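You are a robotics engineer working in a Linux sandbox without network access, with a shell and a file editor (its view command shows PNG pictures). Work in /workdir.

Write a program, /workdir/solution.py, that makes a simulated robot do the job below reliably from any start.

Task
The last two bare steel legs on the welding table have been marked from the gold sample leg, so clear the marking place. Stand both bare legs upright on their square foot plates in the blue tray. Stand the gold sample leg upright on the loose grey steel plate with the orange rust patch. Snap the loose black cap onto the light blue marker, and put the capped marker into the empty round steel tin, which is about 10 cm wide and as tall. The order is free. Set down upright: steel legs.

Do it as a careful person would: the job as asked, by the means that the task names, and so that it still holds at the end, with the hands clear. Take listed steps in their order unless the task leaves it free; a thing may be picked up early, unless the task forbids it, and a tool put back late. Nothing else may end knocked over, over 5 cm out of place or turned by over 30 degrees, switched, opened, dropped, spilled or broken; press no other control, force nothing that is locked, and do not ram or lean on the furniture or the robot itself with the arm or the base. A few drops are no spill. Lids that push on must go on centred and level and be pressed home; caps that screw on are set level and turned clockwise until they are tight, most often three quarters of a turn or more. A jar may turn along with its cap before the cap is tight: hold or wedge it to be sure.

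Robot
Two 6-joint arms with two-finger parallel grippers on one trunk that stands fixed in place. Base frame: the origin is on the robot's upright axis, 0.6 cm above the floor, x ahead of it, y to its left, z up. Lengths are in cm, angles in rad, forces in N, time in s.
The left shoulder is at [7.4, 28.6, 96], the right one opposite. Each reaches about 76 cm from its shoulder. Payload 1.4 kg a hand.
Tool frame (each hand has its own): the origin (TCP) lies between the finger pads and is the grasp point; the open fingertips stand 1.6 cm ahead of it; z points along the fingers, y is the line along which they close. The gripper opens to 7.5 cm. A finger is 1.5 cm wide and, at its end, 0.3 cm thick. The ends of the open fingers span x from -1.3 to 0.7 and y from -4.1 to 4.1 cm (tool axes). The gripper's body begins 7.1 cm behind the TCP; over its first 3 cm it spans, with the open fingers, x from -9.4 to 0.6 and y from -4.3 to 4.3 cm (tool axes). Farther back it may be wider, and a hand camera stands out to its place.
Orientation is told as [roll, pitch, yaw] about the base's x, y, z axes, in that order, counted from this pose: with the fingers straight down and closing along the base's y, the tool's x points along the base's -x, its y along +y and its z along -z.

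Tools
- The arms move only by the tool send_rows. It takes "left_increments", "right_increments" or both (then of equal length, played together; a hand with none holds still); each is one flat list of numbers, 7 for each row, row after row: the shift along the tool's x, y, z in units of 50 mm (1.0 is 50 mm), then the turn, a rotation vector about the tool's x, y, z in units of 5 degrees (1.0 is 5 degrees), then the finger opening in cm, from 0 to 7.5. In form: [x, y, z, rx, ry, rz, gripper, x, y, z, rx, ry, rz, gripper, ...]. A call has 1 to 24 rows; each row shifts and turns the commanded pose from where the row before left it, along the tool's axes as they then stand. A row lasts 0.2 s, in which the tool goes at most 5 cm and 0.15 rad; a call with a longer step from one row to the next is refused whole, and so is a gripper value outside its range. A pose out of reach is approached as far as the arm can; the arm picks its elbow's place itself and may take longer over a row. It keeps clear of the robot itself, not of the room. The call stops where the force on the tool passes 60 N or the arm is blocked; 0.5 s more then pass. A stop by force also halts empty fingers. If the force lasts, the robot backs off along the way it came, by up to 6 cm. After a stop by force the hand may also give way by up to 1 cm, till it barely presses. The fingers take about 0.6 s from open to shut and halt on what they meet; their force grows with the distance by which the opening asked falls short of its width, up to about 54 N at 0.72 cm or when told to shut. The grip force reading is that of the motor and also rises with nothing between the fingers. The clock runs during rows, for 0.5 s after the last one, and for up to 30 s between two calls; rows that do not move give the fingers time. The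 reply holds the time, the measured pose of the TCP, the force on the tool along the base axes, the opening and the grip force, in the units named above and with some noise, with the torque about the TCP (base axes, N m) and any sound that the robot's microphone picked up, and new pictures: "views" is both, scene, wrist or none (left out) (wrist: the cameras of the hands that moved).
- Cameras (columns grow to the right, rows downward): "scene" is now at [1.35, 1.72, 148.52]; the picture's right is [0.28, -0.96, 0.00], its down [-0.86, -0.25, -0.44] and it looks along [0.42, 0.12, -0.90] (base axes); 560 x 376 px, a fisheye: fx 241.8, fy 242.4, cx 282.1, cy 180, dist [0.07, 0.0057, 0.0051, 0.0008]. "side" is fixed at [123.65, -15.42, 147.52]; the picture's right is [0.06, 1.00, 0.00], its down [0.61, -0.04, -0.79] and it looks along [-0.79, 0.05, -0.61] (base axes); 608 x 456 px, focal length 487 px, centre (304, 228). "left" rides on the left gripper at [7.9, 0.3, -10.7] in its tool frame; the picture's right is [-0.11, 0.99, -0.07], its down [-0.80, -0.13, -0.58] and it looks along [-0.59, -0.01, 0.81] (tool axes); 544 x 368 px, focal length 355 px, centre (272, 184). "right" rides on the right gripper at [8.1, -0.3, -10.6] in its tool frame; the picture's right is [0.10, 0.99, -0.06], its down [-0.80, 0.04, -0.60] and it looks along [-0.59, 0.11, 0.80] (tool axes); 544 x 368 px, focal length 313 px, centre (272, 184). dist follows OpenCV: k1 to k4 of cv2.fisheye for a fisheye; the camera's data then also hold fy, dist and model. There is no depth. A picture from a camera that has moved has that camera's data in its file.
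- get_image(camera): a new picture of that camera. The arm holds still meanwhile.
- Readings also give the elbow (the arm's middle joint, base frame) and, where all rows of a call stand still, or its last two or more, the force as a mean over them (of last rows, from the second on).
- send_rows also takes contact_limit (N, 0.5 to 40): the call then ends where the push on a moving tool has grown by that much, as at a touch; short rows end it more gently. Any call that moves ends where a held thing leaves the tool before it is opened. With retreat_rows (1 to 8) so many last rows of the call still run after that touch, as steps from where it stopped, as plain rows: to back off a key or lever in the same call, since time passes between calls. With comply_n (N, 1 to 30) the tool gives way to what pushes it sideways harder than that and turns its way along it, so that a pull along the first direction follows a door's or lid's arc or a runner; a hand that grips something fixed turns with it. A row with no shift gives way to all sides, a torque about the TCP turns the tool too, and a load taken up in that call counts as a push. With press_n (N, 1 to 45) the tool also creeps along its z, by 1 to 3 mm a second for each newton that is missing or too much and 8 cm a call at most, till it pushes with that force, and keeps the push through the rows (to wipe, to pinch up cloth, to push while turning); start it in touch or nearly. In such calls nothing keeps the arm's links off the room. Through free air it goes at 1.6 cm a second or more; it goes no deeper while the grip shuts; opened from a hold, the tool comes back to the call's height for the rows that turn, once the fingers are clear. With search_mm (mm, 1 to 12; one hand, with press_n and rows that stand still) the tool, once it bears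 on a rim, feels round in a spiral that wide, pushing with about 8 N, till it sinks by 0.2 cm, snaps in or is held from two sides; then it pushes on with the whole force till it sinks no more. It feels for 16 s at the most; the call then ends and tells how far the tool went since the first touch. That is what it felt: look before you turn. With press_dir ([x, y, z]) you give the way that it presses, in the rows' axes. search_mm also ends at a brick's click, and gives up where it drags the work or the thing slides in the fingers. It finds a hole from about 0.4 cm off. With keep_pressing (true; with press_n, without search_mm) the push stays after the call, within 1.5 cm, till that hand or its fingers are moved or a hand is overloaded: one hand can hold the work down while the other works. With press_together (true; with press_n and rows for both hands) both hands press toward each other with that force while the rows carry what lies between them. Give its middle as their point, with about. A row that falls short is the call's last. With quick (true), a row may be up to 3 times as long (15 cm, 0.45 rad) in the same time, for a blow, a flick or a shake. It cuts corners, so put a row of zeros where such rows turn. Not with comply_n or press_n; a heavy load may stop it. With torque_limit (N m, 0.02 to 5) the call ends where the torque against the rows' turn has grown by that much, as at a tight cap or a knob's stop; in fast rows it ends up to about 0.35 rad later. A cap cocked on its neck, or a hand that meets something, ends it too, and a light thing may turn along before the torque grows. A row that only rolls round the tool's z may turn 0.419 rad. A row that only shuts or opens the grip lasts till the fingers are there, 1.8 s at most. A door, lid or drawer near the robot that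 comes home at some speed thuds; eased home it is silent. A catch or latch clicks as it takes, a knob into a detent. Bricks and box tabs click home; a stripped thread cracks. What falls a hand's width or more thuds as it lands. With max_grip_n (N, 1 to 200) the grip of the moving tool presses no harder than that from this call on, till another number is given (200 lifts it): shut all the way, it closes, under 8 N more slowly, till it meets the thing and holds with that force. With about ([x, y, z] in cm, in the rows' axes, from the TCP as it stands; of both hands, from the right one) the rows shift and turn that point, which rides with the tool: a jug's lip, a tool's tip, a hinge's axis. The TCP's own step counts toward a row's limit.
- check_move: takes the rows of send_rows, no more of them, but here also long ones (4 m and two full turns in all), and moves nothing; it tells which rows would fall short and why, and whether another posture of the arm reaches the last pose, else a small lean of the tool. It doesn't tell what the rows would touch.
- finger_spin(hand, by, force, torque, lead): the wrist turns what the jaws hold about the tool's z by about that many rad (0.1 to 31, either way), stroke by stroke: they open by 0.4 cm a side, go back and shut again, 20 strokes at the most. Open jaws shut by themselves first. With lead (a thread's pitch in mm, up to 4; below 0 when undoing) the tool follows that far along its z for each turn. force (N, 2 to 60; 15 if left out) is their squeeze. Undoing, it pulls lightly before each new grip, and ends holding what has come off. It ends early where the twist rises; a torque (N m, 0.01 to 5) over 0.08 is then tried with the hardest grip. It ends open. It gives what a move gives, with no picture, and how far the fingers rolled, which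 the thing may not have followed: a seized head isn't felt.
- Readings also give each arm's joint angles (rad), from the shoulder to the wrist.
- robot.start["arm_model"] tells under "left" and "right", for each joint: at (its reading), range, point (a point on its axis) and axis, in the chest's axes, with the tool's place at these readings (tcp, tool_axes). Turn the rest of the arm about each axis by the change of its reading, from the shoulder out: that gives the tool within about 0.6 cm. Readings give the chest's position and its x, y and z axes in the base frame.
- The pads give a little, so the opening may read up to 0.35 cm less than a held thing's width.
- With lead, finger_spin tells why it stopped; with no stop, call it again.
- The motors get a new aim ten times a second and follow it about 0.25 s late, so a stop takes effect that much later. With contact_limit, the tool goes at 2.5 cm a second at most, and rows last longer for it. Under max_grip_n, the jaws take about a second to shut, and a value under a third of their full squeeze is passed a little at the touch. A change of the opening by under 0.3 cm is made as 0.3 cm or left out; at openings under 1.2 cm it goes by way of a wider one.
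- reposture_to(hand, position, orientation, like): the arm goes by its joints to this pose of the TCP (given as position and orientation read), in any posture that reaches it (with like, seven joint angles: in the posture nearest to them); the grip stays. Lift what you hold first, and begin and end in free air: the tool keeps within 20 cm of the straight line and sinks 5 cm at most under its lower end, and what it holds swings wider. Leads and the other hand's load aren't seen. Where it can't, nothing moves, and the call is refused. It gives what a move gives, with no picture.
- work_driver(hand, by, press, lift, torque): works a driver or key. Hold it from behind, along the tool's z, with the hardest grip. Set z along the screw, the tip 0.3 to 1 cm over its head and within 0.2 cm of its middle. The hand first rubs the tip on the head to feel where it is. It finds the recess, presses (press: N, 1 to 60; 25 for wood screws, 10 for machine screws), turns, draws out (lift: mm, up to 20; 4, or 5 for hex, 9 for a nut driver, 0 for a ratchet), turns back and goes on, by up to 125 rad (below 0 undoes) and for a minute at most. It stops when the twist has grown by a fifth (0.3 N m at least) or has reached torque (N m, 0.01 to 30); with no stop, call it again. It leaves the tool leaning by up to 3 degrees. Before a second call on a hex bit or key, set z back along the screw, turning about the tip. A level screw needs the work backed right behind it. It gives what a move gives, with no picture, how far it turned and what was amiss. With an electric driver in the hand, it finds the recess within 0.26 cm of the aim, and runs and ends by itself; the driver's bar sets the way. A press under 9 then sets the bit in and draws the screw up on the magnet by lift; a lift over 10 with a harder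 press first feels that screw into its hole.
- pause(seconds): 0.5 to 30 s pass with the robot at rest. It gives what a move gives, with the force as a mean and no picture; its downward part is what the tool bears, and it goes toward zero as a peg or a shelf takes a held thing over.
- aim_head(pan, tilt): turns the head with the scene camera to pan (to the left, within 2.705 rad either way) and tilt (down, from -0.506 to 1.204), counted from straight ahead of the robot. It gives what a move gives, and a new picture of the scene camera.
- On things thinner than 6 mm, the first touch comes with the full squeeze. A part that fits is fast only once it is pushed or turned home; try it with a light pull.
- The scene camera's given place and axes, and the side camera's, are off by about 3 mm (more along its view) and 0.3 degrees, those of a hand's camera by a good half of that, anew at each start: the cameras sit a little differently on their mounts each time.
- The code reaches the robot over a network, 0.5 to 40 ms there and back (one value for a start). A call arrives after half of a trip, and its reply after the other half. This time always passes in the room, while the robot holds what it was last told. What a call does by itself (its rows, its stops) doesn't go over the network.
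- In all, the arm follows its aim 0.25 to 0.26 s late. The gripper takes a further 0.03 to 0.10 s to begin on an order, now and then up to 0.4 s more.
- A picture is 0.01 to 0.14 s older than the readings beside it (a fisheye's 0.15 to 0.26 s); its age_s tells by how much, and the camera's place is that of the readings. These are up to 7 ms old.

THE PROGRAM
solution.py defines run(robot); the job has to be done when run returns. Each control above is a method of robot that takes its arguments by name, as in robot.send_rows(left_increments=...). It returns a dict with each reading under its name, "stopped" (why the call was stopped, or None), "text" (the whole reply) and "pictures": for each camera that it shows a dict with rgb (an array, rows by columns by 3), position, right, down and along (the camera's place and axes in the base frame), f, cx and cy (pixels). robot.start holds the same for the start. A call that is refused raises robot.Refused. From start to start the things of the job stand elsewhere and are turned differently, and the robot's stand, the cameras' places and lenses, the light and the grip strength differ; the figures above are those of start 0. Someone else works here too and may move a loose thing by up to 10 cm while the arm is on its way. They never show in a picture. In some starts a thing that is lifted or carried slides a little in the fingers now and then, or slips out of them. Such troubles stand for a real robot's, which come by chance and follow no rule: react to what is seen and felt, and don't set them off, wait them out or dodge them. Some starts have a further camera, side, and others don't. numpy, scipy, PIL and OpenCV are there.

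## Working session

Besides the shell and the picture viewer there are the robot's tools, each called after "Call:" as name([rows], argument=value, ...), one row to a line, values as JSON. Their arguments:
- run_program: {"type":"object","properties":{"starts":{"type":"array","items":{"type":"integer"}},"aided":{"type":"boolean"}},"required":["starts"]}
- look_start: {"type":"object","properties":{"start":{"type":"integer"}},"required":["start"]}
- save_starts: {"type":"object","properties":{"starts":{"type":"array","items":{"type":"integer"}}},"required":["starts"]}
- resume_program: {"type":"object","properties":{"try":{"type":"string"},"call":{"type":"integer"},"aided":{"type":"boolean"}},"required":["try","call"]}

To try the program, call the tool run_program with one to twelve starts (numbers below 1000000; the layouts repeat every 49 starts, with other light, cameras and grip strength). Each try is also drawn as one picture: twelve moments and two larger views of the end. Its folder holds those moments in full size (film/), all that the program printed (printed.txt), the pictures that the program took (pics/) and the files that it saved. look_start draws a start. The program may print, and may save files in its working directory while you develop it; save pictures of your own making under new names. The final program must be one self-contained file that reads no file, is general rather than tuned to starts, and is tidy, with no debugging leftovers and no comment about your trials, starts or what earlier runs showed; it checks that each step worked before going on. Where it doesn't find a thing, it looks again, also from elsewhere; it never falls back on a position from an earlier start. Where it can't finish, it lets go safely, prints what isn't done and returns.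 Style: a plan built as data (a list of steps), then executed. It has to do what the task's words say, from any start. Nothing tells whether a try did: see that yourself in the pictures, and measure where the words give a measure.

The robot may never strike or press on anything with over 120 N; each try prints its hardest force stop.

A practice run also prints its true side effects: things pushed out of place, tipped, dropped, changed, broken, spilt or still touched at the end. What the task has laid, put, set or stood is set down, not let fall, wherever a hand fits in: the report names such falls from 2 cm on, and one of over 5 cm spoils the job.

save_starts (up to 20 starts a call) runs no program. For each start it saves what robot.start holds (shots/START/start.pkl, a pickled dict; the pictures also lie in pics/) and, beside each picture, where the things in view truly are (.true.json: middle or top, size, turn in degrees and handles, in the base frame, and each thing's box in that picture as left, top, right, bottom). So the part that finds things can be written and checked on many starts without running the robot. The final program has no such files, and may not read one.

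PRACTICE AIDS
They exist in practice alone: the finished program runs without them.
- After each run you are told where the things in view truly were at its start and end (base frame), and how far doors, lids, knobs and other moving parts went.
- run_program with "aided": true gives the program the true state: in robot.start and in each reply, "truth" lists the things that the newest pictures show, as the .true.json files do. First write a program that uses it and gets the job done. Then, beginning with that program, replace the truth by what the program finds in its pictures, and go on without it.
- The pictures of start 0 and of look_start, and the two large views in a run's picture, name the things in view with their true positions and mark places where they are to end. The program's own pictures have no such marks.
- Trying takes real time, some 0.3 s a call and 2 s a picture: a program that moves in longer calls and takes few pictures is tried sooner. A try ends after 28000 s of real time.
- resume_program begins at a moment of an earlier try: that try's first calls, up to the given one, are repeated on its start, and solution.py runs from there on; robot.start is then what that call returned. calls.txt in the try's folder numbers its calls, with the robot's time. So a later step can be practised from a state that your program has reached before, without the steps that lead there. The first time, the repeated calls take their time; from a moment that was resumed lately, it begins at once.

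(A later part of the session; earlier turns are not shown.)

Call:
run_program(starts=[343,344,346,349,352,355,356,358,359,360,361,370], aided=true)

```text
start 343: the program ran to its end; ended at 920 s after 380 calls; force stops 0; side effects: none; picture: runs/030_start343/film.png
truly, at the start (base frame, cm): fresh steel leg middle [57.6, -26.6, 80.3], turned 63.0 degrees; blue steel tray top [60.6, 0.9, 71.7], turned 171.0 degrees; marked steel leg middle [56.8, 22.5, 80.3], turned 179.0 degrees; gold sample leg middle [75.5, -34.0, 80.3], turned -34.0 degrees; rusty plate middle [36.8, -28.0, 71.7], turned 10.0 degrees; marker middle [45.9, -15.1, 72.1], turned -89.0 degrees; quench tin middle [28.2, 14.0, 76.4], turned 45.0 degrees; marker cap middle [37.6, -6.5, 72.1], turned -86.0 degrees
truly, at the end (base frame, cm): fresh steel leg middle [65.4, -2.4, 80.7], turned -8.0 degrees; blue steel tray top [60.6, 0.9, 71.7], turned 171.0 degrees; marked steel leg middle [54.0, 4.8, 80.7], turned 171.0 degrees; gold sample leg middle [36.4, -28.1, 80.8], turned 10.0 degrees; rusty plate middle [37.0, -27.9, 71.7], turned 9.0 degrees; marker middle [28.2, 14.1, 77.1], turned 100.0 degrees; quench tin middle [28.3, 14.0, 76.4], turned 45.0 degrees
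truly, parts that move: drill switch turns from 0 (shut) to 90 (open) degrees: 0 at the start, 0 to 0 on the way, 0 at the end; drill chuck turns from 0 (shut) to 360 (open) degrees: 0 at the start, 0 to 0 on the way, 0 at the end; drill quill slides from 0 (shut) to 53 (open) mm: -0 at the start, -0 to -0 on the way, -0 at the end; drill feed lever turns from 0 (shut) to 150 (open) degrees: -0 at the start, -0 to -0 on the way, -0 at the end; torch trigger slides from 0 (shut) to 5 (open) mm: -0 at the start, -0 to -0 on the way, -0 at the end
1 setbacks; All steps are done.

start 344: the program ran to its end; ended at 1060 s after 438 calls; force stops 0; side effects: none; picture: runs/030_start344/film.png
truly, at the start (base frame, cm): fresh steel leg middle [52.6, -33.2, 80.1], turned -69.0 degrees; blue steel tray top [62.2, 0.4, 71.4], turned 6.0 degrees; marked steel leg middle [40.9, 36.7, 80.1], turned 93.0 degrees; gold sample leg middle [69.4, -32.4, 80.1], turned 107.0 degrees; rusty plate middle [25.1, -34.7, 71.4], turned 95.0 degrees; marker middle [38.5, -12.5, 71.8], turned -80.0 degrees; quench tin middle [36.2, 17.9, 76.2], turned 14.0 degrees; marker cap middle [30.1, -5.7, 71.9], turned -83.0 degrees; tape scrap middle [50.6, -67.7, 71.3], its own corners [[48.7, -66.7, 71.2], [50.3, -69.8, 71.6], [52.4, -68.7, 71.6], [50.8, -65.6, 71.2]], 100% lying open
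truly, at the end (base frame, cm): fresh steel leg middle [69.4, -1.8, 80.5], turned 6.0 degrees; blue steel tray top [62.2, 0.4, 71.4], turned 6.0 degrees; marked steel leg middle [56.3, 3.3, 80.5], turned 6.0 degrees; gold sample leg middle [24.6, -34.8, 80.6], turned 94.0 degrees; rusty plate middle [25.1, -34.7, 71.4], turned 95.0 degrees; marker middle [36.6, 16.8, 77.9], turned -82.0 degrees; quench tin middle [36.2, 17.9, 76.2], turned 14.0 degrees
truly, parts that move: drill switch turns from 0 (shut) to 90 (open) degrees: 0 at the start, 0 to 0 on the way, 0 at the end; drill chuck turns from 0 (shut) to 360 (open) degrees: 0 at the start, 0 to 0 on the way, 0 at the end; drill feed lever turns from 0 (shut) to 150 (open) degrees: -0 at the start, -0 to -0 on the way, -0 at the end; torch trigger slides from 0 (shut) to 5 (open) mm: -0 at the start, -0 to -0 on the way, -0 at the end; drill quill slides from 0 (shut) to 53 (open) mm: -0 at the start, -0 to -0 on the way, -0 at the end
1 setbacks; All steps are done.

start 346: the program ran to its end; ended at 739 s after 309 calls; force stops 0; side effects: none; picture: runs/030_start346/film.png
truly, at the start (base frame, cm): fresh steel leg middle [62.1, -25.8, 81.8], turned 20.0 degrees; blue steel tray top [73.6, -1.8, 73.2], turned 118.0 degrees; marked steel leg middle [54.4, 34.8, 81.8], turned 76.0 degrees; gold sample leg middle [74.1, -32.1, 81.8], turned -108.0 degrees; rusty plate middle [36.1, -17.0, 73.2], turned -42.0 degrees; marker middle [43.4, 0.0, 73.6], turned -75.0 degrees; quench tin middle [27.0, 15.8, 77.9], turned -28.0 degrees; marker cap middle [35.7, 5.5, 73.6], turned -91.0 degrees; tape scrap middle [47.1, -58.8, 73.1], its own corners [[45.4, -57.5, 72.9], [46.5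, -60.9, 73.4], [48.8, -60.1, 73.4], [47.7, -56.7, 72.9]], 100% lying open
truly, at the end (base frame, cm): fresh steel leg middle [73.9, -8.6, 82.2], turned 28.0 degrees; blue steel tray top [73.6, -1.8, 73.2], turned 118.0 degrees; marked steel leg middle [68.0, 2.2, 82.2], turned 28.0 degrees; gold sample leg middle [36.6, -17.2, 82.3], turned -133.0 degrees; rusty plate middle [36.1, -17.0, 73.2], turned -42.0 degrees; marker middle [27.2, 14.5, 79.6], turned -73.0 degrees; quench tin middle [27.3, 15.4, 77.9], turned -28.0 degrees
truly, parts that move: torch trigger slides from 0 (shut) to 5 (open) mm: -0 at the start, -0 to -0 on the way, -0 at the end; drill switch turns from 0 (shut) to 90 (open) degrees: 0 at the start, 0 to 0 on the way, 0 at the end
0 setbacks; All steps are done.

start 349: the program ran to its end; ended at 843 s after 350 calls; force stops 0; side effects: none; picture: runs/030_start349/film.png
truly, at the start (base frame, cm): fresh steel leg middle [62.4, -31.3, 80.5], turned -162.0 degrees; blue steel tray top [76.2, 0.3, 71.9], turned 161.0 degrees; marked steel leg middle [61.9, 25.9, 80.5], turned 67.0 degrees; gold sample leg middle [76.7, -26.5, 80.5], turned -12.0 degrees; rusty plate middle [43.9, -23.8, 71.9], turned -165.0 degrees; marker middle [46.7, -4.4, 72.3], turned -86.0 degrees; quench tin middle [40.8, 22.5, 76.6], turned -15.0 degrees; marker cap middle [38.6, 1.7, 72.3], turned -84.0 degrees
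truly, at the end (base frame, cm): fresh steel leg middle [67.9, -0.5, 80.9], turned -110.0 degrees; blue steel tray top [76.2, 0.3, 71.9], turned 161.0 degrees; marked steel leg middle [81.0, -4.0, 80.9], turned -2.0 degrees; gold sample leg middle [43.8, -23.9, 81.0], turned 15.0 degrees; rusty plate middle [43.8, -23.8, 71.9], turned -165.0 degrees; marker middle [41.2, 23.5, 78.3], turned -49.0 degrees; quench tin middle [40.9, 22.6, 76.6], turned -15.0 degrees
truly, parts that move: drill switch turns from 0 (shut) to 90 (open) degrees: 0 at the start, 0 to 0 on the way, 0 at the end; drill chuck turns from 0 (shut) to 360 (open) degrees: 0 at the start, 0 to 0 on the way, 0 at the end; drill quill slides from 0 (shut) to 53 (open) mm: -0 at the start, -0 to -0 on the way, -0 at the end; torch trigger slides from 0 (shut) to 5 (open) mm: -0 at the start, -0 to -0 on the way, -0 at the end
0 setbacks; All steps are done.

start 352: the program ran to its end; ended at 709 s after 310 calls; force stops 0; side effects: none; picture: runs/030_start352/film.png
truly, at the start (base frame, cm): fresh steel leg middle [61.1, -15.2, 81.6], turned -17.0 degrees; blue steel tray top [70.5, 15.6, 72.9], turned 82.0 degrees; marked steel leg middle [53.6, 42.8, 81.6], turned -52.0 degrees; gold sample leg middle [80.0, -16.5, 81.6], turned -76.0 degrees; rusty plate middle [41.1, -10.9, 72.9], turned 164.0 degrees; marker middle [45.3, 8.3, 73.3], turned -73.0 degrees; quench tin middle [25.1, 21.3, 77.7], turned -76.0 degrees; marker cap middle [34.9, 13.7, 73.4], turned -84.0 degrees; tape scrap middle [54.5, -48.6, 72.9], its own corners [[52.7, -47.5, 72.7], [54.2, -50.7, 73.2], [56.4, -49.7, 73.2], [54.8, -46.5, 72.7]], 100% lying open
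truly, at the end (base frame, cm): fresh steel leg middle [69.6, 9.3, 82.0], turned -9.0 degrees; blue steel tray top [70.5, 15.6, 72.9], turned 82.0 degrees; marked steel leg middle [68.7, 22.1, 82.0], turned -99.0 degrees; gold sample leg middle [41.0, -11.5, 82.1], turned -17.0 degrees; rusty plate middle [41.1, -10.9, 72.9], turned 164.0 degrees; marker middle [24.7, 19.0, 80.0], turned -69.0 degrees; quench tin middle [25.1, 21.3, 77.7], turned -76.0 degrees
truly, parts that move: torch trigger slides from 0 (shut) to 5 (open) mm: -0 at the start, -0 to -0 on the way, -0 at the end; drill switch turns from 0 (shut) to 90 (open) degrees: 0 at the start, 0 to 0 on the way, 0 at the end
0 setbacks; All steps are done.

start 355: the program ran to its end; ended at 814 s after 351 calls; force stops 0; side effects: none; picture: runs/030_start355/film.png
truly, at the start (base frame, cm): fresh steel leg middle [50.9, -10.7, 80.8], turned 4.0 degrees; blue steel tray top [69.6, 16.7, 72.1], turned -164.0 degrees; marked steel leg middle [49.7, 55.5, 80.8], turned 54.0 degrees; gold sample leg middle [75.1, -8.5, 80.8], turned -25.0 degrees; rusty plate middle [30.6, -8.3, 72.1], turned 53.0 degrees; marker middle [41.5, 4.1, 72.5], turned -68.0 degrees; quench tin middle [38.4, 25.0, 76.9], turned -121.0 degrees; marker cap middle [34.1, 12.0, 72.6], turned -85.0 degrees; tape scrap middle [52.3, -50.7, 72.0], its own corners [[50.4, -49.6, 71.9], [51.9, -52.8, 72.3], [54.1, -51.8, 72.3], [52.6, -48.6, 71.9]], 100% lying open
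truly, at the end (base frame, cm): fresh steel leg middle [74.7, 21.1, 81.2], turned 16.0 degrees; blue steel tray top [69.6, 16.7, 72.1], turned -164.0 degrees; marked steel leg middle [63.8, 15.2, 81.2], turned 16.0 degrees; gold sample leg middle [31.1, -8.5, 81.3], turned 54.0 degrees; rusty plate middle [30.6, -8.3, 72.1], turned 53.0 degrees; marker middle [39.3, 26.4, 78.8], turned 76.0 degrees; quench tin middle [38.4, 25.0, 76.9], turned -121.0 degrees
truly, parts that move: torch trigger slides from 0 (shut) to 5 (open) mm: -0 at the start, -0 to -0 on the way, -0 at the end; drill switch turns from 0 (shut) to 90 (open) degrees: 0 at the start, 0 to 0 on the way, 0 at the end; drill chuck turns from 0 (shut) to 360 (open) degrees: 0 at the start, 0 to 0 on the way, 0 at the end; drill quill slides from 0 (shut) to 53 (open) mm: -0 at the start, -0 to -0 on the way, -0 at the end
0 setbacks; All steps are done.

start 356: the program ran to its end; ended at 963 s after 404 calls; force stops 0; side effects: none; picture: runs/030_start356/film.png
truly, at the start (base frame, cm): fresh steel leg middle [55.8, -27.7, 81.7], turned -138.0 degrees; blue steel tray top [66.8, 10.5, 73.1], turned -171.0 degrees; marked steel leg middle [51.0, 38.3, 81.7], turned 139.0 degrees; gold sample leg middle [73.4, -11.9, 81.7], turned 11.0 degrees; rusty plate middle [22.6, -21.4, 73.1], turned -175.0 degrees; marker middle [41.3, -2.7, 73.5], turned -92.0 degrees; quench tin middle [40.3, 11.6, 77.8], turned 159.0 degrees; marker cap middle [31.5, 6.4, 73.5], turned -87.0 degrees; tape scrap middle [47.8, -56.8, 73.0], its own corners [[46.0, -55.6, 72.9], [47.4, -58.9, 73.3], [49.6, -58.0, 73.3], [48.3, -54.7, 72.9]], 100% lying open
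truly, at the end (base frame, cm): fresh steel leg middle [72.8, 8.4, 82.1], turned -82.0 degrees; blue steel tray top [66.8, 10.6, 73.1], turned -171.0 degrees; marked steel leg middle [60.2, 12.8, 82.1], turned 10.0 degrees; gold sample leg middle [22.1, -20.8, 82.2], turned 95.0 degrees; rusty plate middle [22.6, -21.4, 73.1], turned -175.0 degrees; marker middle [40.3, 11.7, 78.5], turned -163.0 degrees; quench tin middle [40.3, 11.6, 77.8], turned 159.0 degrees
truly, parts that move: drill switch turns from 0 (shut) to 90 (open) degrees: 0 at the start, 0 to 0 on the way, 0 at the end; torch trigger slides from 0 (shut) to 5 (open) mm: -0 at the start, -0 to -0 on the way, -0 at the end; drill chuck turns from 0 (shut) to 360 (open) degrees: 0 at the start, 0 to 0 on the way, 0 at the end; drill feed lever turns from 0 (shut) to 150 (open) degrees: -0 at the start, -0 to -0 on the way, -0 at the end
2 setbacks; All steps are done.

start 358: the program ran to its end; ended at 854 s after 368 calls; force stops 0; side effects: none; picture: runs/030_start358/film.png
truly, at the start (base frame, cm): fresh steel leg middle [50.9, -20.6, 81.8], turned 54.0 degrees; blue steel tray top [66.1, 10.9, 73.2], turned 118.0 degrees; marked steel leg middle [41.4, 36.7, 81.8], turned -174.0 degrees; gold sample leg middle [79.9, -23.0, 81.8], turned -80.0 degrees; rusty plate middle [24.7, -21.4, 73.2], turned -89.0 degrees; marker middle [38.9, -2.7, 73.6], turned -68.0 degrees; quench tin middle [35.5, 18.3, 77.9], turned -11.0 degrees; marker cap middle [29.4, 3.4, 73.7], turned -85.0 degrees; tape scrap middle [47.3, -59.4, 73.1], its own corners [[45.5, -58.2, 73.0], [46.9, -61.5, 73.4], [49.1, -60.5, 73.4], [47.6, -57.2, 73.0]], 100% lying open
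truly, at the end (base frame, cm): fresh steel leg middle [66.1, 4.2, 82.2], turned 31.0 degrees; blue steel tray top [66.1, 10.9, 73.2], turned 118.0 degrees; marked steel leg middle [63.1, 15.9, 82.2], turned -152.0 degrees; gold sample leg middle [24.6, -21.3, 82.3], turned -90.0 degrees; rusty plate middle [24.7, -21.4, 73.2], turned -89.0 degrees; marker middle [37.1, 19.5, 80.1], turned 59.0 degrees; quench tin middle [35.5, 18.3, 77.9], turned -11.0 degrees
truly, parts that move: drill switch turns from 0 (shut) to 90 (open) degrees: 0 at the start, 0 to 0 on the way, 0 at the end; drill chuck turns from 0 (shut) to 360 (open) degrees: 0 at the start, 0 to 0 on the way, 0 at the end; torch trigger slides from 0 (shut) to 5 (open) mm: -0 at the start, -0 to -0 on the way, -0 at the end; drill feed lever turns from 0 (shut) to 150 (open) degrees: -0 at the start, -0 to -0 on the way, -0 at the end
0 setbacks; All steps are done.

start 359: the program ran to its end; ended at 1321 s after 550 calls; force stops 0; side effects: none; picture: runs/030_start359/film.png
truly, at the start (base frame, cm): fresh steel leg middle [55.6, -24.1, 80.0], turned -78.0 degrees; blue steel tray top [65.4, 4.2, 71.4], turned -88.0 degrees; marked steel leg middle [56.4, 28.2, 80.0], turned 174.0 degrees; gold sample leg middle [73.1, -21.9, 80.0], turned -88.0 degrees; rusty plate middle [38.2, -12.9, 71.4], turned 62.0 degrees; marker middle [45.5, 2.0, 71.8], turned -92.0 degrees; quench tin middle [42.5, 26.6, 76.1], turned -164.0 degrees; marker cap middle [35.9, 9.0, 71.9], turned -88.0 degrees; tape scrap middle [50.6, -54.6, 71.3], its own corners [[48.8, -53.4, 71.2], [50.1, -56.7, 71.6], [52.3, -55.8, 71.6], [51.0, -52.5, 71.2]], 100% lying open
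truly, at the end (base frame, cm): fresh steel leg middle [66.3, -2.5, 80.4], turned 2.0 degrees; blue steel tray top [65.4, 4.2, 71.4], turned -88.0 degrees; marked steel leg middle [62.3, 10.0, 80.4], turned -177.0 degrees; gold sample leg middle [38.7, -13.0, 80.5], turned -118.0 degrees; rusty plate middle [38.2, -12.9, 71.4], turned 62.0 degrees; marker middle [43.4, 28.5, 78.4], turned 19.0 degrees; quench tin middle [42.5, 26.6, 76.1], turned -164.0 degrees
truly, parts that move: torch trigger slides from 0 (shut) to 5 (open) mm: -0 at the start, -0 to -0 on the way, -0 at the end; drill switch turns from 0 (shut) to 90 (open) degrees: 0 at the start, 0 to 0 on the way, 0 at the end
4 setbacks; All steps are done.

start 360: the program ran to its end; ended at 783 s after 329 calls; force stops 0; side effects: none; picture: runs/030_start360/film.png
truly, at the start (base frame, cm): fresh steel leg middle [55.9, -38.2, 80.9], turned -100.0 degrees; blue steel tray top [69.4, -10.9, 72.2], turned -19.0 degrees; marked steel leg middle [56.2, 21.8, 80.9], turned 132.0 degrees; gold sample leg middle [71.7, -38.8, 80.9], turned -105.0 degrees; rusty plate middle [39.2, -25.3, 72.2], turned -26.0 degrees; marker middle [42.3, -11.0, 72.6], turned -99.0 degrees; quench tin middle [34.8, 19.6, 77.0], turned 86.0 degrees; marker cap middle [34.9, -3.7, 72.7], turned -92.0 degrees; tape scrap middle [45.7, -68.1, 72.1], its own corners [[44.0, -66.8, 72.0], [45.1, -70.2, 72.4], [47.4, -69.4, 72.4], [46.3, -66.1, 72.0]], 100% lying open
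truly, at the end (base frame, cm): fresh steel leg middle [62.6, -11.7, 81.3], turned -19.0 degrees; blue steel tray top [69.4, -10.9, 72.2], turned -19.0 degrees; marked steel leg middle [75.7, -13.4, 81.3], turned 70.0 degrees; gold sample leg middle [39.6, -25.7, 81.4], turned -116.0 degrees; rusty plate middle [39.2, -25.4, 72.2], turned -26.0 degrees; marker middle [34.8, 18.3, 78.6], turned -87.0 degrees; quench tin middle [34.8, 19.2, 77.0], turned 86.0 degrees
truly, parts that move: drill switch turns from 0 (shut) to 90 (open) degrees: 0 at the start, 0 to 0 on the way, 0 at the end; drill chuck turns from 0 (shut) to 360 (open) degrees: 0 at the start, 0 to 0 on the way, 0 at the end; drill quill slides from 0 (shut) to 53 (open) mm: -0 at the start, -0 to -0 on the way, -0 at the end; torch trigger slides from 0 (shut) to 5 (open) mm: -0 at the start, -0 to -0 on the way, -0 at the end
0 setbacks; All steps are done.

start 361: the program ran to its end; ended at 886 s after 372 calls; force stops 0; side effects: none; picture: runs/030_start361/film.png
truly, at the start (base frame, cm): fresh steel leg middle [55.7, -33.5, 80.5], turned 158.0 degrees; blue steel tray top [64.2, 3.3, 71.8], turned -162.0 degrees; marked steel leg middle [52.7, 27.3, 80.5], turned -14.0 degrees; gold sample leg middle [75.1, -27.7, 80.5], turned -157.0 degrees; rusty plate middle [29.0, -22.9, 71.8], turned 132.0 degrees; marker middle [37.7, -10.8, 72.2], turned -85.0 degrees; quench tin middle [31.6, 9.7, 76.6], turned -66.0 degrees; marker cap middle [31.3, -2.2, 72.3], turned -88.0 degrees; tape scrap middle [46.4, -65.7, 71.7], its own corners [[44.6, -64.5, 71.6], [46.0, -67.8, 72.0], [48.2, -66.9, 72.0], [46.9, -63.6, 71.6]], 100% lying open
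truly, at the end (base frame, cm): fresh steel leg middle [59.5, -1.4, 80.9], turned -162.0 degrees; blue steel tray top [64.2, 3.3, 71.8], turned -162.0 degrees; marked steel leg middle [69.1, 8.4, 80.9], turned -72.0 degrees; gold sample leg middle [29.8, -24.3, 81.0], turned 132.0 degrees; rusty plate middle [29.0, -22.9, 71.8], turned 132.0 degrees; marker middle [32.4, 11.0, 78.3], turned -45.0 degrees; quench tin middle [31.8, 9.7, 76.6], turned -66.0 degrees
truly, parts that move: drill switch turns from 0 (shut) to 90 (open) degrees: 0 at the start, 0 to 0 on the way, 0 at the end; drill chuck turns from 0 (shut) to 360 (open) degrees: 0 at the start, 0 to 0 on the way, 0 at the end; torch trigger slides from 0 (shut) to 5 (open) mm: -0 at the start, -0 to -0 on the way, -0 at the end
1 setbacks; All steps are done.

start 370: the program ran to its end; ended at 1096 s after 463 calls; force stops 0; side effects: none; picture: runs/030_start370/film.png
truly, at the start (base frame, cm): fresh steel leg middle [3.7, -67.6, 81.9], turned -66.0 degrees; blue steel tray top [26.7, -77.2, 73.2], turned -82.0 degrees; marked steel leg middle [65.6, -57.0, 81.9], turned 48.0 degrees; gold sample leg middle [4.8, -89.0, 81.9], turned -1.0 degrees; rusty plate middle [5.2, -46.6, 73.2], turned -173.0 degrees; marker middle [18.4, -50.4, 73.6], turned -158.0 degrees; quench tin middle [51.7, -32.2, 78.0], turned 61.0 degrees; marker cap middle [25.7, -42.6, 73.7], turned -176.0 degrees
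truly, at the end (base frame, cm): fresh steel leg middle [25.6, -71.6, 82.3], turned -81.0 degrees; blue steel tray top [26.7, -77.2, 73.2], turned -82.0 degrees; marked steel leg middle [30.4, -83.0, 82.3], turned 8.0 degrees; gold sample leg middle [5.4, -46.4, 82.4], turned 6.0 degrees; rusty plate middle [5.1, -46.2, 73.2], turned -173.0 degrees; marker middle [51.7, -32.3, 78.6], turned -169.0 degrees; quench tin middle [51.7, -32.2, 78.0], turned 61.0 degrees; tape scrap middle [-37.2, -60.0, 73.1], its own corners [[-36.1, -58.2, 73.0], [-39.3, -59.7, 73.4], [-38.3, -61.8, 73.4], [-35.1, -60.4, 73.0]], 100% lying open
truly, parts that move: drill chuck turns from 0 (shut) to 360 (open) degrees: 0 at the start, 0 to 0 on the way, 0 at the end; drill switch turns from 0 (shut) to 90 (open) degrees: 0 at the start, 0 to 0 on the way, 0 at the end; drill quill slides from 0 (shut) to 53 (open) mm: -0 at the start, -0 to -0 on the way, -0 at the end; drill feed lever turns from 0 (shut) to 150 (open) degrees: -0 at the start, -0 to -0 on the way, -0 at the end
0 setbacks; All steps are done.
```

```bash
cd /workdir && cat dev/c.sh && sh dev/c.sh 030 | cut -c1-220
```

```text
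for d in /workdir/runs/$1_start*; do echo == ${d##*_}; grep "FOLLOWS\|TRUE\|PRINT\|HEARD\|STOP\|SHORT\|blue \|Error" $d/out.txt | grep -v ": dry\|check\|seek\|locate\|> " | sed 's/  */ /g; s/snap the cap onto the marker//; s/put the capped marker into the tin/STOW/; s/TRUE //; s/ [0-9]*\]/]/; s/est-true/e/; s/stand the //' | cut -c1-120; done
== start343
[221] enter 10 True off 0.12 [5.62 0.06 0.25] e [-0.15 0.18 -0.02] 
[223] FOLLOWS True 0.10 [0. 0.11 0.03] [0. 0.21 0.04] [0. 0.13 0.03] 5.52
[228] HEARD snap 12.5
[232] press 8 None off 0.18 [5.42 0.12 0.2 ] e [ 0.12 0.16 -0.09] 
[268] blue 2.50
[293] STOP stopped in row 4 (right hand): the held thing left the tool; the commanded pose is now the measured one
[294] PRINT gold leg on the rusty plate: stopped in row 4 (right hand): the held thing left the tool; the commanded pose
[371] blue 2.49
[380] PRINT All steps are done.
== start344
[235] enter 9 True off 0.23 [ 5.43 -1.08 0.57] e [-0.53 1.07 -0.31] 
[237] FOLLOWS False 1.59 [ 0. -0.16 0.17] [ 0. -1.16 1.41] [ 0. -0.35 0.46] 4.39
[242] press 4 None off 0.79 [ 5.24 -1.38 0.98] e [-0.51 1.07 -0.34] 
[243] PRINT : the cap didn't snap on
[280] enter 9 True off 0.18 [ 5.69 -0.01 0.14] e [-0.61 0.28 -0.18] 
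[282] FOLLOWS True 0.33 [ 0. 0.14 -0.11] [ 0. 0.42 -0.31] [ 0. 0.08 -0.11] 5.06
[289] HEARD snap 17.5
[293] press 10 None off 0.26 [ 5.46 -0.03 0.14] e [-0.55 0.35 -0.13] 
[324] blue 2.63
[431] blue 2.64
[438] PRINT All steps are done.
== start346
[192] enter 9 True off 0.29 [ 5.63 -0.12 0.49] e [ 0.62 0.01 -0.37] 
[194] FOLLOWS True 0.10 [ 0. 0.12 -0.26] [ 0. 0.15 -0.35] [ 0. 0.15 -0.25] 6.27
[204] HEARD snap 25.0
[209] press 14 None off 0.18 [ 5.49 -0.24 0.54] e [ 0.7 -0.04 -0.32] 
[240] blue 2.31
[300] blue 2.33
[309] PRINT All steps are done.
== start349
[242] enter 6 True off 0.28 [5.57 0.31 0.08] e [-0.14 -0.12 0.21] 
[244] FOLLOWS True 0.07 [0. 0.03 0.28] [0. 0.02 0.35] [0. 0.04 0.27] 5.45
[250] HEARD snap 15.0
[254] press 9 None off 0.17 [5.49 0.08 0.06] e [0.09 0.09 0.08] 
[285] blue 1.80
[344] blue 1.36
[350] PRINT All steps are done.
== start352
[186] enter 6 True off 0.07 [ 5.6 -0.05 0.22] e [ 0.27 -0.11 -0.02] 
[188] FOLLOWS True 0.10 [ 0. 0.04 -0.06] [ 0. 0.07 -0.15] [ 0. -0.01 -0.07] 5.88
[198] HEARD snap 25.0
[203] press 14 None off 0.13 [ 5.48 -0.07 0.15] e [ 0.35 -0.09 -0.1 ] 
[234] blue 2.40
[303] blue 2.05
[310] PRINT All steps are done.
== start355
[191] enter 4 True off 0.22 [ 5.55 -0.1 0.26] e [ 0.24 0.07 -0.13] 
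[193] FOLLOWS True 0.52 [ 0. 0.18 -0.13] [ 0. 0.68 -0.26] [ 0. 0.5 -0.2] 5.76
[203] HEARD snap 25.0
[208] press 14 None off 0.55 [5.41 0.01 0.16] e [ 0.41 0.25 -0.2 ] 
[240] blue 2.78
[344] blue 2.20
[351] PRINT All steps are done.
== start356
[252] enter 8 True off 0.16 [ 5.59 -0.13 0.09] e [-0.02 0.11 0.13] 
[254] FOLLOWS True 0.17 [0. 0.14 0.07] [0. 0.31 0.07] [ 0. -0.04 0.08] 5.49
[263] HEARD snap 22.5
[268] press 13 None off 0.22 [ 5.52 -0.25 0.09] e [-0.13 0.05 0.2 ] 
[302] blue 2.12
[315] PRINT gold leg on the rusty plate: the gold leg has moved
[337] STOP stopped in row 4 (right hand): the held thing left the tool; the commanded pose is now the measured one
[338] PRINT gold leg on the rusty plate: stopped in row 4 (right hand): the held thing left the tool; the commanded pose
[397] blue 1.69
[404] PRINT All steps are done.
== start358
[223] enter 5 True off 0.11 [5.64 0.23 0.14] e [-0.07 0.04 -0.13] 
[225] FOLLOWS True 0.10 [ 0. 0.04 -0.1 ] [ 0. 0.09 -0.19] [ 0. -0.06 -0.14] 5.62
[235] HEARD snap 25.0
[240] press 14 None off 0.21 [5.47 0.19 0.04] e [ 0.1 0.12 -0.14] 
[273] blue 2.61
[359] blue 2.20
[368] PRINT All steps are done.
== start359
[211] PRINT : the marker isn't seen before the cap
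[241] PRINT : the marker isn't seen before the cap
[273] PRINT : the marker isn't seen before the cap
[403] enter 8 True off 0.11 [5.6 0.15 0.1 ] e [-0.2 0.1 -0.09] 
[405] FOLLOWS True 0.28 [ 0. 0.06 -0.09] [ 0. 0.29 -0.25] [ 0. 0.02 -0.07] 5.47
[415] HEARD snap 25.0
[420] press 14 None off 0.08 [5.57 0.11 0.11] e [-0.13 0.01 -0.13] 
[457] blue 2.63
[485] STOP stopped in row 5 (right hand): the held thing left the tool; the commanded pose is now the measured one
[486] PRINT gold leg on the rusty plate: stopped in row 5 (right hand): the held thing left the tool; the commanded pose
[540] blue 2.54
[550] PRINT All steps are done.
== start360
[213] FOLLOWS True 0.07 [0. 0.65 0. ] [ 0. 0.71 -0.03] [ 0. 0.65 -0.06] 6.49
[214] enter 10 True off 0.65 [ 5.68 -0.21 0.47] e [ 0.85 0.63 -0.17] 
[216] FOLLOWS True 0.06 [ 0. 0.65 -0.06] [ 0. 0.7 -0.02] [ 0. 0.68 -0.07] 6.50
[222] HEARD snap 15.0
[226] press 9 None off 0.66 [ 5.37 -0.16 0.41] e [ 1.17 0.61 -0.07] 
[259] blue 2.31
[320] blue 2.29
[329] PRINT All steps are done.
== start361
[169] PRINT : the marker isn't seen in its place
[247] enter 7 True off 0.21 [ 5.61 0.13 -0.01] e [-0.02 0.35 0.04] 
[249] FOLLOWS True 0.29 [ 0. 0.21 -0.02] [ 0. 0.47 -0.14] [0. 0.19 0. ] 5.67
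[255] HEARD snap 15.0
[259] press 9 None off 0.24 [5.52 0.06 0.02] e [0.17 0.33 0.02] 
[291] blue 2.26
[363] blue 2.78
[372] PRINT All steps are done.
== start370
[315] enter 7 True off 0.19 [ 5.65 -0. 0.09] e [0.04 0.11 0.15] 
[317] FOLLOWS True 0.21 [ 0. -0.05 0.19] [ 0. -0.24 0.25] [ 0. -0.08 0.21] 5.69
[324] HEARD snap 17.5
[328] press 10 None off 0.20 [ 5.52 -0.08 0.09] e [0.16 0.25 0.17] 
[364] blue 1.92
[453] blue 2.02
[463] PRINT All steps are done.
```

```bash
cd /workdir && wc -l src/* && cat src/75_joint* && cat src/80_job*
```

```text
    16 src/00_head.py
   178 src/10_geometry.py
   198 src/20_space.py
   197 src/25_things.py
   152 src/30_view.py
    59 src/35_estimate.py
   205 src/40_arm.py
   367 src/50_scene.py
   196 src/60_plan.py
   347 src/70_look.py
   130 src/75_joint.py
   131 src/80_job.py
  2176 total


# ---------------------------------------------------------------- putting the cap on

TIP_AT_MOUTH = MARKER_HALF + CAP_HALF
NOSE_IN = SEATED + 1.2
SHOWINGS = [(2.5, 5, -4.5), (2.5, -5, -4.5), (2.5, 0, 0), (1.5, 0, 0)]  # the marker's tip, from the cap's mouth


class Joint:
    """Marker and cap, each in one hand and facing each other."""

    def __init__(self, scene, marker, cap):
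        self.scene, self.marker, self.cap, self.arm = scene, marker, cap, marker.holder

    @property
    def distance(self):
        return dot(self.cap.place - self.marker.place, self.marker.pose[:3, 0])

    @property
    def offset(self):
        """How far the marker's nose lies beside the cap's axis."""
        return apply(inv(self.cap.pose) @ self.marker.pose, [(SHOULDER + 1, 0, 0)])[0] * (0, 1, 1)

    @property
    def snapped(self):
        """Whether the cap has been heard to snap on, and not to pop off since."""
        sounds = self.scene.link.sounds
        return sounds.rfind("snap") > sounds.rfind("pop")

    def lined_up(self, tip):
        """The pose of the marker's hand that sets it parallel to the cap, with its tip here from the mouth."""
        marker, cap = self.marker.pose, self.cap.pose
        rotation = turn(np.cross(cap[:3, 0], marker[:3, 0])) @ marker[:3, :3]
        return frame(apply(cap, [np.add(tip, (TIP_AT_MOUTH, 0, 0))])[0], rotation) @ inv(marker) @ self.arm.pose

    def line_up(self):
        """Show the marker to the cameras on both sides of the cap and before it."""
        for tip in SHOWINGS:
            self.arm.move(self.lined_up(tip), 0.6)
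            self.arm.settle(0.2)
            seen = False
            for camera in ("scene", self.cap.holder.side):
                view = self.scene.view(camera, [self.marker, self.cap])
                self.scene.check(view)
                seen |= self.scene.check(view, [self.marker, self.cap])[self.marker].good
        if not seen:
            raise Setback("the marker isn't seen before the cap")

    def enter(self, aside):
        """Push the nose lightly into the cap, this far off its middle; tells whether it went in.
        Where it catches on the rim, the push is eased and the nose wagged."""
        for distance in (1.6, 1.0, 0.5):
            self.arm.move(self.lined_up(aside + (distance, 0, 0)), 0.3)
            self.arm.settle(0.15 * distance, [0.4] * 4)
        home, axes = self.lined_up(aside + (SEATED - TIP_AT_MOUTH - 1.3, 0, 0)), self.cap.pose[:3, :3]
        self.arm.move(home, 0.3)
        phase = np.linspace(0, 2 * np.pi, 21)
        for angle in 1.2 * np.arange(8):
            if self.distance < NOSE_IN:
                break
            ease = np.minimum(4 * np.sin(phase / 2), 1) * (self.distance - SEATED + 0.7)
            swing = np.outer(np.sin(phase), (np.cos(angle), np.sin(angle))) * (0.9 + 0.04 * angle)
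            self.arm.follow(shifted(home, np.c_[ease, swing] @ axes.T))
        return SEATED - 0.7 < self.distance < NOSE_IN and (norm(self.offset) < 0.35 or self.cap_follows())

    def cap_follows(self):
        """Whether the cap goes along when the nose is led farther off its axis."""
        before, home = self.offset, self.arm.aim
        self.arm.move(shifted(home, 1.8 * self.cap.pose[:3, :3] @ unit(before)), 0.3)
        parted = norm(self.offset - before)
        self.arm.move(home, 0.3)
        return parted < 0.6 and norm(before) < 0.9

    def insert(self):
        """Where the nose slips past the cap, it is aimed more to the other side."""
        aside = np.zeros(3)
        for _ in range(4):
            if self.enter(aside):
                return
            aside = 0.6 * aside - 0.22 * unit(self.offset)
        raise Setback("the marker's nose didn't find into the cap")

    def squeeze(self, force, rocking=0.0):
        """Have both hands push toward each other with this force, while the marker rocks round the joint."""
        count, other = int(abs(force - self.arm.lift) + 300 * rocking) + 3, self.cap.holder
        forces, phase = np.linspace((self.arm.lift, 0), (force, np.pi), count).T
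        bearing = 3 * phase + force
        tilts = rocking * np.sin(phase)[:, None] * np.c_[0 * phase, np.cos(bearing), np.sin(bearing)]
        pivot = self.marker.local @ flat(SHOULDER + 1, 0, 0, 0)
        rocked = self.arm.angles_for(self.arm.aim @ pivot @ frame(np.zeros(3), turn(tilts)) @ inv(pivot))
        self.scene.link.drive({self.arm: self.arm.commands(rocked, forces),
                               other: other.commands([other.goal] * count, forces)})
        self.arm.lift = other.lift = force

    def press(self):
        """Press till the cap snaps on, and try it with a light pull."""
        hardest = HARDEST_PRESS
        for thing in (self.marker, self.cap):
            arm = thing.holder
            arm.goal, arm.lift_point, arm.lift_way = arm.angles, thing.local[:3, 3], thing.pose[:3, 0]
            hardest = min(hardest, MOST_GIVE / abs(arm.give(arm.goal)).max())
        for force in np.minimum(np.arange(2.5, hardest + 7.5, 2.5), hardest):
            self.squeeze(force, 0.04 * (force > 14))
            if self.snapped or self.distance < SEATED - 0.8 - 0.05 * force:
                break
        self.squeeze(0)
        before = self.distance
        self.squeeze(-2)
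        holds = self.distance < before + 0.7
        self.squeeze(0)
        if not (holds and self.snapped):
            raise Setback("the cap didn't snap on")

    def make(self):
        self.line_up()
        self.scene.link.sounds = ""
        drawn_back = self.lined_up((3, 0, 0))
        try:
            self.insert()
            self.press()
        except Setback:
            self.unload()
            self.arm.move(drawn_back, 0.5)
            raise
        self.unload()

    def unload(self):
        for thing in (self.marker, self.cap):
            thing.holder.unload()


# ---------------------------------------------------------------- the job

THINGS = {"blue tray": TRAY, "marker": MARKER, "gold leg": GOLD_LEG, "first bare leg": BARE_LEG,
          "second bare leg": BARE_LEG, "tin": TIN, "cap": CAP, "rusty plate": PLATE}
TRIES, ROUNDS = 5, 4


class Job(Worker):
    def __init__(self, robot):
        super().__init__(robot, THINGS)
        self.tray, self.marker, self.gold, *self.bare, self.tin, self.cap, self.plate = self.scene.things.values()

    def surveyed(self):
        return self.planner.ground is not None

    def within(self, leg, support):
        """Whether the leg is thought to stand on the support."""
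        if not (leg.known and support.known) or leg.holder:
            return False
        corners = apply(inv(support.pose) @ leg.pose, FOOT_CORNERS)
        return bool((abs(corners[:, :2]) < ((15.8, 12.8) if support is self.tray else (9.2, 7.2))).all())

    def stands_on(self, leg, support):
        """Whether a close look shows the leg upright on the support."""
        if self.within(leg, support):
            for thing in (support, leg) if support is self.tray else (leg, support):
                self.locate(thing)
        return self.within(leg, support)

    def stand(self, leg, support):
        def goals():
            if support is self.plate:
                return self.planner.on_plate(leg, support)
            other, = (other for other in self.bare if other is not leg)
            if not other.known or self.within(other, support):
                return self.planner.in_tray(leg, support)
            return self.planner.sharing_tray(leg, support, other)

        self.bring(leg, goals, support)

    def capped(self):
        return self.marker.kind is CAPPED_MARKER

    def cap_marker(self):
        """Join marker and cap between the two hands; the hand that gets to the tin better keeps them."""
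        marker, cap, planner = self.marker, self.cap, self.planner
        self.fetch([marker, cap], lambda: planner.capping(marker, cap))
        self.park()
        with_marker, with_cap = planner.meeting(marker, cap)
        self.travel(cap.holder, with_cap)
        self.travel(marker.holder, shifted(with_marker, -6 * (with_marker @ marker.local)[:3, 0]))
        Joint(self.scene, marker, cap).make()
        grasps = {marker.holder: inv(marker.local), cap.holder: CAP_ON_MARKER @ inv(cap.local)}
        cap.lose()
        marker.kind = CAPPED_MARKER
        goals = planner.in_tin(self.tin)
        keeper, other = sorted(grasps, key=lambda arm: planner.strain(arm, marker, grasps[arm][None], goals).min())
        marker.held_by(keeper, grasps[keeper])
        other.fingers(5)
        other.move(other.aim @ DRAWN_OFF)

    def in_tin(self):
        """Whether the capped marker, being nowhere else, shows in the tin."""
        if not self.capped() or self.marker.known:
            return False
        self.locate(self.tin)
        shunned = []
        for _ in range(3):
            view = self.scene.view(self.look_at(self.tin.place, shunned).side)
            self.scene.check(view)
            if view.light_blue_in(self.scene.relative(view, self.tin, self.scene.estimate.mean)) > 1.1:
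                return True
            shunned.append(view.told_pose[:3, 3])
        return False

    def stow_marker(self):
        self.bring(self.marker, lambda: self.planner.in_tin(self.tin), self.tin)
        self.marker.lose()


@dataclass
class Step:
    name: str
    do: object
    done: object
    arguments: tuple = ()
    needs: object = None


def plan(job):
    first, second = job.bare
    return [Step("stand the first bare leg in the tray", job.stand, job.stands_on, (first, job.tray)),
            Step("stand the second bare leg in the tray", job.stand, job.stands_on, (second, job.tray)),
            Step("snap the cap onto the marker", job.cap_marker, job.capped),
            Step("put the capped marker into the tin", job.stow_marker, job.in_tin, needs=job.capped),
            Step("stand the gold leg on the rusty plate", job.stand, job.stands_on, (job.gold, job.plate))]


def work_at(job, step):
    """Try a step till it is seen to be done; tells how many tries that took, or None."""
    if step.needs and not step.needs():
        return None
    for tries in range(TRIES + 1):
        try:
            job.recover()
            if step.done(*step.arguments):
                return tries
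            if tries == TRIES - 2:
                job.recalibrate()
            if tries < TRIES:
                step.do(*step.arguments)
        except Setback as setback:
            print(f"{step.name}: {setback}")
    return None


def run(robot):
    """Go through the plan till one whole round finds nothing left to do."""
    job = Job(robot)
    steps = plan(job)
    tries = [None] * len(steps)
    if work_at(job, Step("find the things", job.survey, job.surveyed)):
        for _ in range(ROUNDS):
            tries = [work_at(job, step) for step in steps]
            if set(tries) == {0}:
                break
    job.withdraw()
    undone = [step.name for step, count in zip(steps, tries) if count is None]
    print("Not done: " + "; ".join(undone) if undone else "All steps are done.")
```

```bash
cd /workdir && cat dev/o.sh; sh dev/o.sh 030_start359 130 245 170 | head -150
```

```text
#!/bin/sh
# o.sh run from to [width]
awk -v a=$2 -v b=$3 '{n=substr($1,2)+0; if(n>=a&&n<=b)print}' /workdir/runs/$1/out.txt | grep -v "${SKIP:-settle}" | cut -c1-${4:-170}
[130 346] check scene z71.1 tray 43% 0.52/3 e0.6/0 | marker 100% 0.60/10 e0.4/0 | gold 95% 0.54/6 e0.5/0 | first 38% 0.57/3 e0.5/0 | cap 100% 0.62/7 e0.2/0 | plate 100% 0
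[138 360]     left touch 6.0 5.5 -> True at [62.44 -6.5  84.89] htl [0.04 1.22 0.  ] err [ 0.08 -0.25  0.03] lift 2.9 gap 1.60
[140 364]     left fingers 5.0 -> None at [62.29 -6.59 84.73] htl [0.03 1.21 0.  ] err [-0.07 -0.34 -0.13] lift 0.0 gap 5.00
[142 367] check left z71.0 gold 29% 0.71/5 e0.6/0 | second 26% 0.65/3 e0.8/4
[142 367] > locate blue tray
[144 371] check left z71.1 tray 73% 0.63/10 e0.6/0 | gold 59% 0.61/9 e0.4/0 | first 63% 0.58/-3 e0.5/0 | second 65% 0.50/-3 e0.4/0
[144 371] > locate second bare leg
[146 374] check left z71.1 tray 60% 0.62/10 e0.6/0 | gold 32% 0.55/3 e0.4/0 | first 78% 0.61/-1 e0.4/0 | second 100% 0.54/-2 e0.4/0
[146 374] > cap_marker
[146 374] > locate marker
[148 378] check left z71.1 tray 75% 0.63/10 e0.6/0 | marker 100% 0.66/10 e0.3/0 | gold 72% 0.62/10 e0.3/0 | first 28% 0.62/3 e0.5/0 | second 87% 0.57/-1 e0.3/0 | plate 95
[148 378] > locate cap
[150 382] check left z71.1 tray 37% 0.56/10 e0.6/0 | marker 100% 0.66/10 e0.3/0 | gold 23% 0.58/5 e0.3/0 | first 14% 0.52/-3 e0.6/0 | second 66% 0.54/-3 e0.3/0 | tin 69% 
[150 382]     taper 1.2  e0.3/0
[150 382] > take left marker 
[152 386] check left z71.1 tray 48% 0.62/10 e0.6/0 | marker 100% 0.62/0 e0.2/0 | gold 14% 0.50/3 e0.3/0 | second 29% 0.43/-3 e0.2/0 | plate 37% 0.57/3 e0.4/0
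[163 402]     left touch 0.8 -> True at [40.52  1.91 72.56] htl [-0.04  0.55  0.  ] err [ 0.03 -0.08  0.08] lift 0.0 gap 3.98
[164 404]     left fingers 0 -> None at [40.51  1.82 72.62] htl [-0.04  0.55 -0.  ] err [ 0.09 -0.18  0.09] lift 0.0 gap 1.26
[166 408] > take right cap 
[172 434] check right z71.1 tray 31% 0.45/3 e0.7/0 | gold 24% 0.59/4 e0.3/0 | first 42% 0.58/10 e0.4/0 | tin 55% 0.59/-5 e0.2/2 | cap 100% 0.61/4 e0.2/0
[172 434]     taper 0.1  e0.2/0
[184 450]     right touch 0.8 -> True at [34.76  9.01 72.81] htl [ 0.03  0.4  -0.  ] err [-0.05  0.04  0.05] lift 0.0 gap 4.01
[185 452]     right fingers 0 -> None at [34.81  8.95 72.86] htl [0.03 0.4  0.  ] err [ 0.   -0.02  0.07] lift 0.0 gap 1.56
[197 490] check scene z71.1 tray 34% 0.51/3 e0.6/0 | gold 100% 0.58/8 e0.4/0 | second 64% 0.57/-1 e0.3/0 | tin 79% 0.53/6 e0.2/2 | plate 45% 0.44/4 e0.3/0
[197 490] check scene z71.1 marker 75% 0.29/-1!! e5.6/-70t68 | cap 50% 0.28/-3!! e0.3/3t67
[198 490] check right z71.1 tray 79% 0.48/5 e0.5/0 | first 62% 0.54/-2 e0.4/0 | second 100% 0.51/-2 e0.4/0 | tin 20% 0.44/3 e0.3/2 | plate 100% 0.68/8 e0.3/0
[198 490] check right z71.1 marker 27% 0.27/3!! e5.6/-70t68 | cap 100% 0.46/1 e0.2/3t67
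[202 498] check scene z71.1 tray 48% 0.64/10 e0.5/0 | gold 100% 0.59/8 e0.4/0 | second 71% 0.49/3 e0.4/0 | tin 100% 0.52/7 e0.2/2 | plate 62% 0.46/7 e0.3/0
[202 498] check scene z71.1 marker 77% 0.29/-5!! e5.4/-70t68 | cap 56% 0.33/-3!! e0.2/4t67
[203 498] check right z71.1 tray 77% 0.49/4 e0.5/0 | first 60% 0.52/-3 e0.4/0 | second 100% 0.50/-3 e0.3/0 | tin 53% 0.53/-3 e0.2/2 | plate 100% 0.67/8 e0.3/0
[203 498] check right z71.1 marker 33% 0.27/3!! e5.4/-70t68 | cap 100% 0.51/2 e0.1/3t67
[207 505] check scene z71.1 tray 46% 0.52/3 e0.5/0 | gold 100% 0.61/9 e0.4/0 | second 69% 0.56/3 e0.3/0 | tin 97% 0.54/7 e0.2/2 | plate 45% 0.48/7 e0.2/0
[207 505] check scene z71.1 marker 75% 0.29/0!! e5.5/-71t69 | cap 56% 0.26/-3!! e0.1/4t67
[208 505] check right z71.2 tray 79% 0.50/5 e0.5/0 | first 62% 0.53/-2 e0.5/0 | second 100% 0.52/-2 e0.4/0 | tin 32% 0.46/6 e0.2/1 | plate 100% 0.68/7 e0.3/0
[208 505] check right z71.2 marker 66% 0.32/-5!! e5.5/-71t69 | cap 100% 0.53/5 e0.1/4t67
[210 508] check scene z71.2 tray 41% 0.56/10 e0.4/0 | gold 100% 0.61/10 e0.5/0 | second 56% 0.58/3 e0.3/1 | tin 100% 0.53/7 e0.2/1 | plate 45% 0.46/7 e0.2/0
[210 508] check scene z71.2 marker 75% 0.29/-1!! e5.4/-71t69 | cap 56% 0.24/-5!! e0.1/4t67
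[211 508] check right z71.2 tray 79% 0.49/5 e0.4/0 | first 63% 0.51/-3 e0.5/0 | second 100% 0.52/-2 e0.4/0 | tin 32% 0.49/4 e0.2/1 | plate 100% 0.68/7 e0.3/0
[211 508] check right z71.2 marker 66% 0.29/-5!! e5.4/-71t69 | cap 100% 0.52/4 e0.1/4t67
[211 508] PRINT snap the cap onto the marker: the marker isn't seen before the cap
[211 508] > cap_marker
[223 561] check scene z71.2 tray 34% 0.55/3 e0.5/0 | gold 100% 0.60/9 e0.5/0 | second 69% 0.57/-1 e0.4/0 | tin 74% 0.54/6 e0.2/1 | plate 50% 0.43/7 e0.2/0
[223 561] check scene z71.2 marker 75% 0.31/-1!! e5.5/-70t69 | cap 50% 0.32/-5!! e0.2/6t67
[224 561] check right z71.2 tray 77% 0.52/6 e0.5/0 | first 61% 0.52/-3 e0.4/1 | second 100% 0.51/-2 e0.4/0 | plate 100% 0.68/8 e0.3/0
[224 561] check right z71.2 marker 25% 0.33/3!! e5.5/-70t69 | cap 100% 0.46/2 e0.2/6t67
[232 574] check scene z71.2 tray 51% 0.59/9 e0.5/0 | gold 100% 0.59/8 e0.4/0 | first 12% 0.52/3 e0.4/0 | second 70% 0.49/3 e0.3/1 | tin 100% 0.53/6 e0.2/1 | plate 58% 0.4
[232 574] check scene z71.2 marker 83% 0.32/-5!! e5.5/-68t69 | cap 50% 0.33/-4!! e0.2/6t67
[233 574] check right z71.2 tray 77% 0.53/6 e0.4/0 | first 54% 0.50/-2 e0.5/1 | second 100% 0.50/-3 e0.3/0 | tin 51% 0.55/-3 e0.1/1 | plate 100% 0.66/7 e0.3/0
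[233 574] check right z71.2 marker 36% 0.29/3!! e5.5/-68t69 | cap 100% 0.48/3 e0.2/6t67
[237 581] check scene z71.2 tray 46% 0.58/9 e0.5/0 | gold 100% 0.61/9 e0.4/0 | second 68% 0.55/3 e0.3/1 | tin 100% 0.53/7 e0.2/1 | plate 41% 0.44/7 e0.3/0
[237 581] check scene z71.2 marker 75% 0.25/0!! e5.5/-68t69 | cap 56% 0.29/-4!! e0.2/6t67
[238 581] check right z71.2 tray 77% 0.52/7 e0.4/0 | first 61% 0.53/-2 e0.5/0 | second 100% 0.51/-2 e0.3/0 | tin 30% 0.32/-4!! e0.2/1 | plate 100% 0.68/7 e0.3/0
[238 581] check right z71.2 marker 100% 0.31/-5!! e5.5/-68t69 | cap 100% 0.49/4 e0.2/5t67
[240 584] check scene z71.2 tray 43% 0.59/10 e0.4/0 | gold 100% 0.60/9 e0.5/0 | second 51% 0.57/3 e0.3/0 | tin 100% 0.53/7 e0.2/1 | plate 41% 0.42/6 e0.3/0
[240 584] check scene z71.2 marker 75% 0.29/0!! e5.5/-70t69 | cap 56% 0.28/-4!! e0.2/5t67
[241 584] check right z71.2 tray 79% 0.52/7 e0.4/0 | first 61% 0.54/-2 e0.5/0 | second 100% 0.52/-2 e0.3/0 | tin 25% 0.37/-5!! e0.2/1 | plate 100% 0.68/7 e0.3/0
[241 584] check right z71.2 marker 66% 0.36/-5!! e5.5/-70t69 | cap 100% 0.49/5 e0.2/5t67
[241 584] PRINT snap the cap onto the marker: the marker isn't seen before the cap
[241 584] > cap_marker
```

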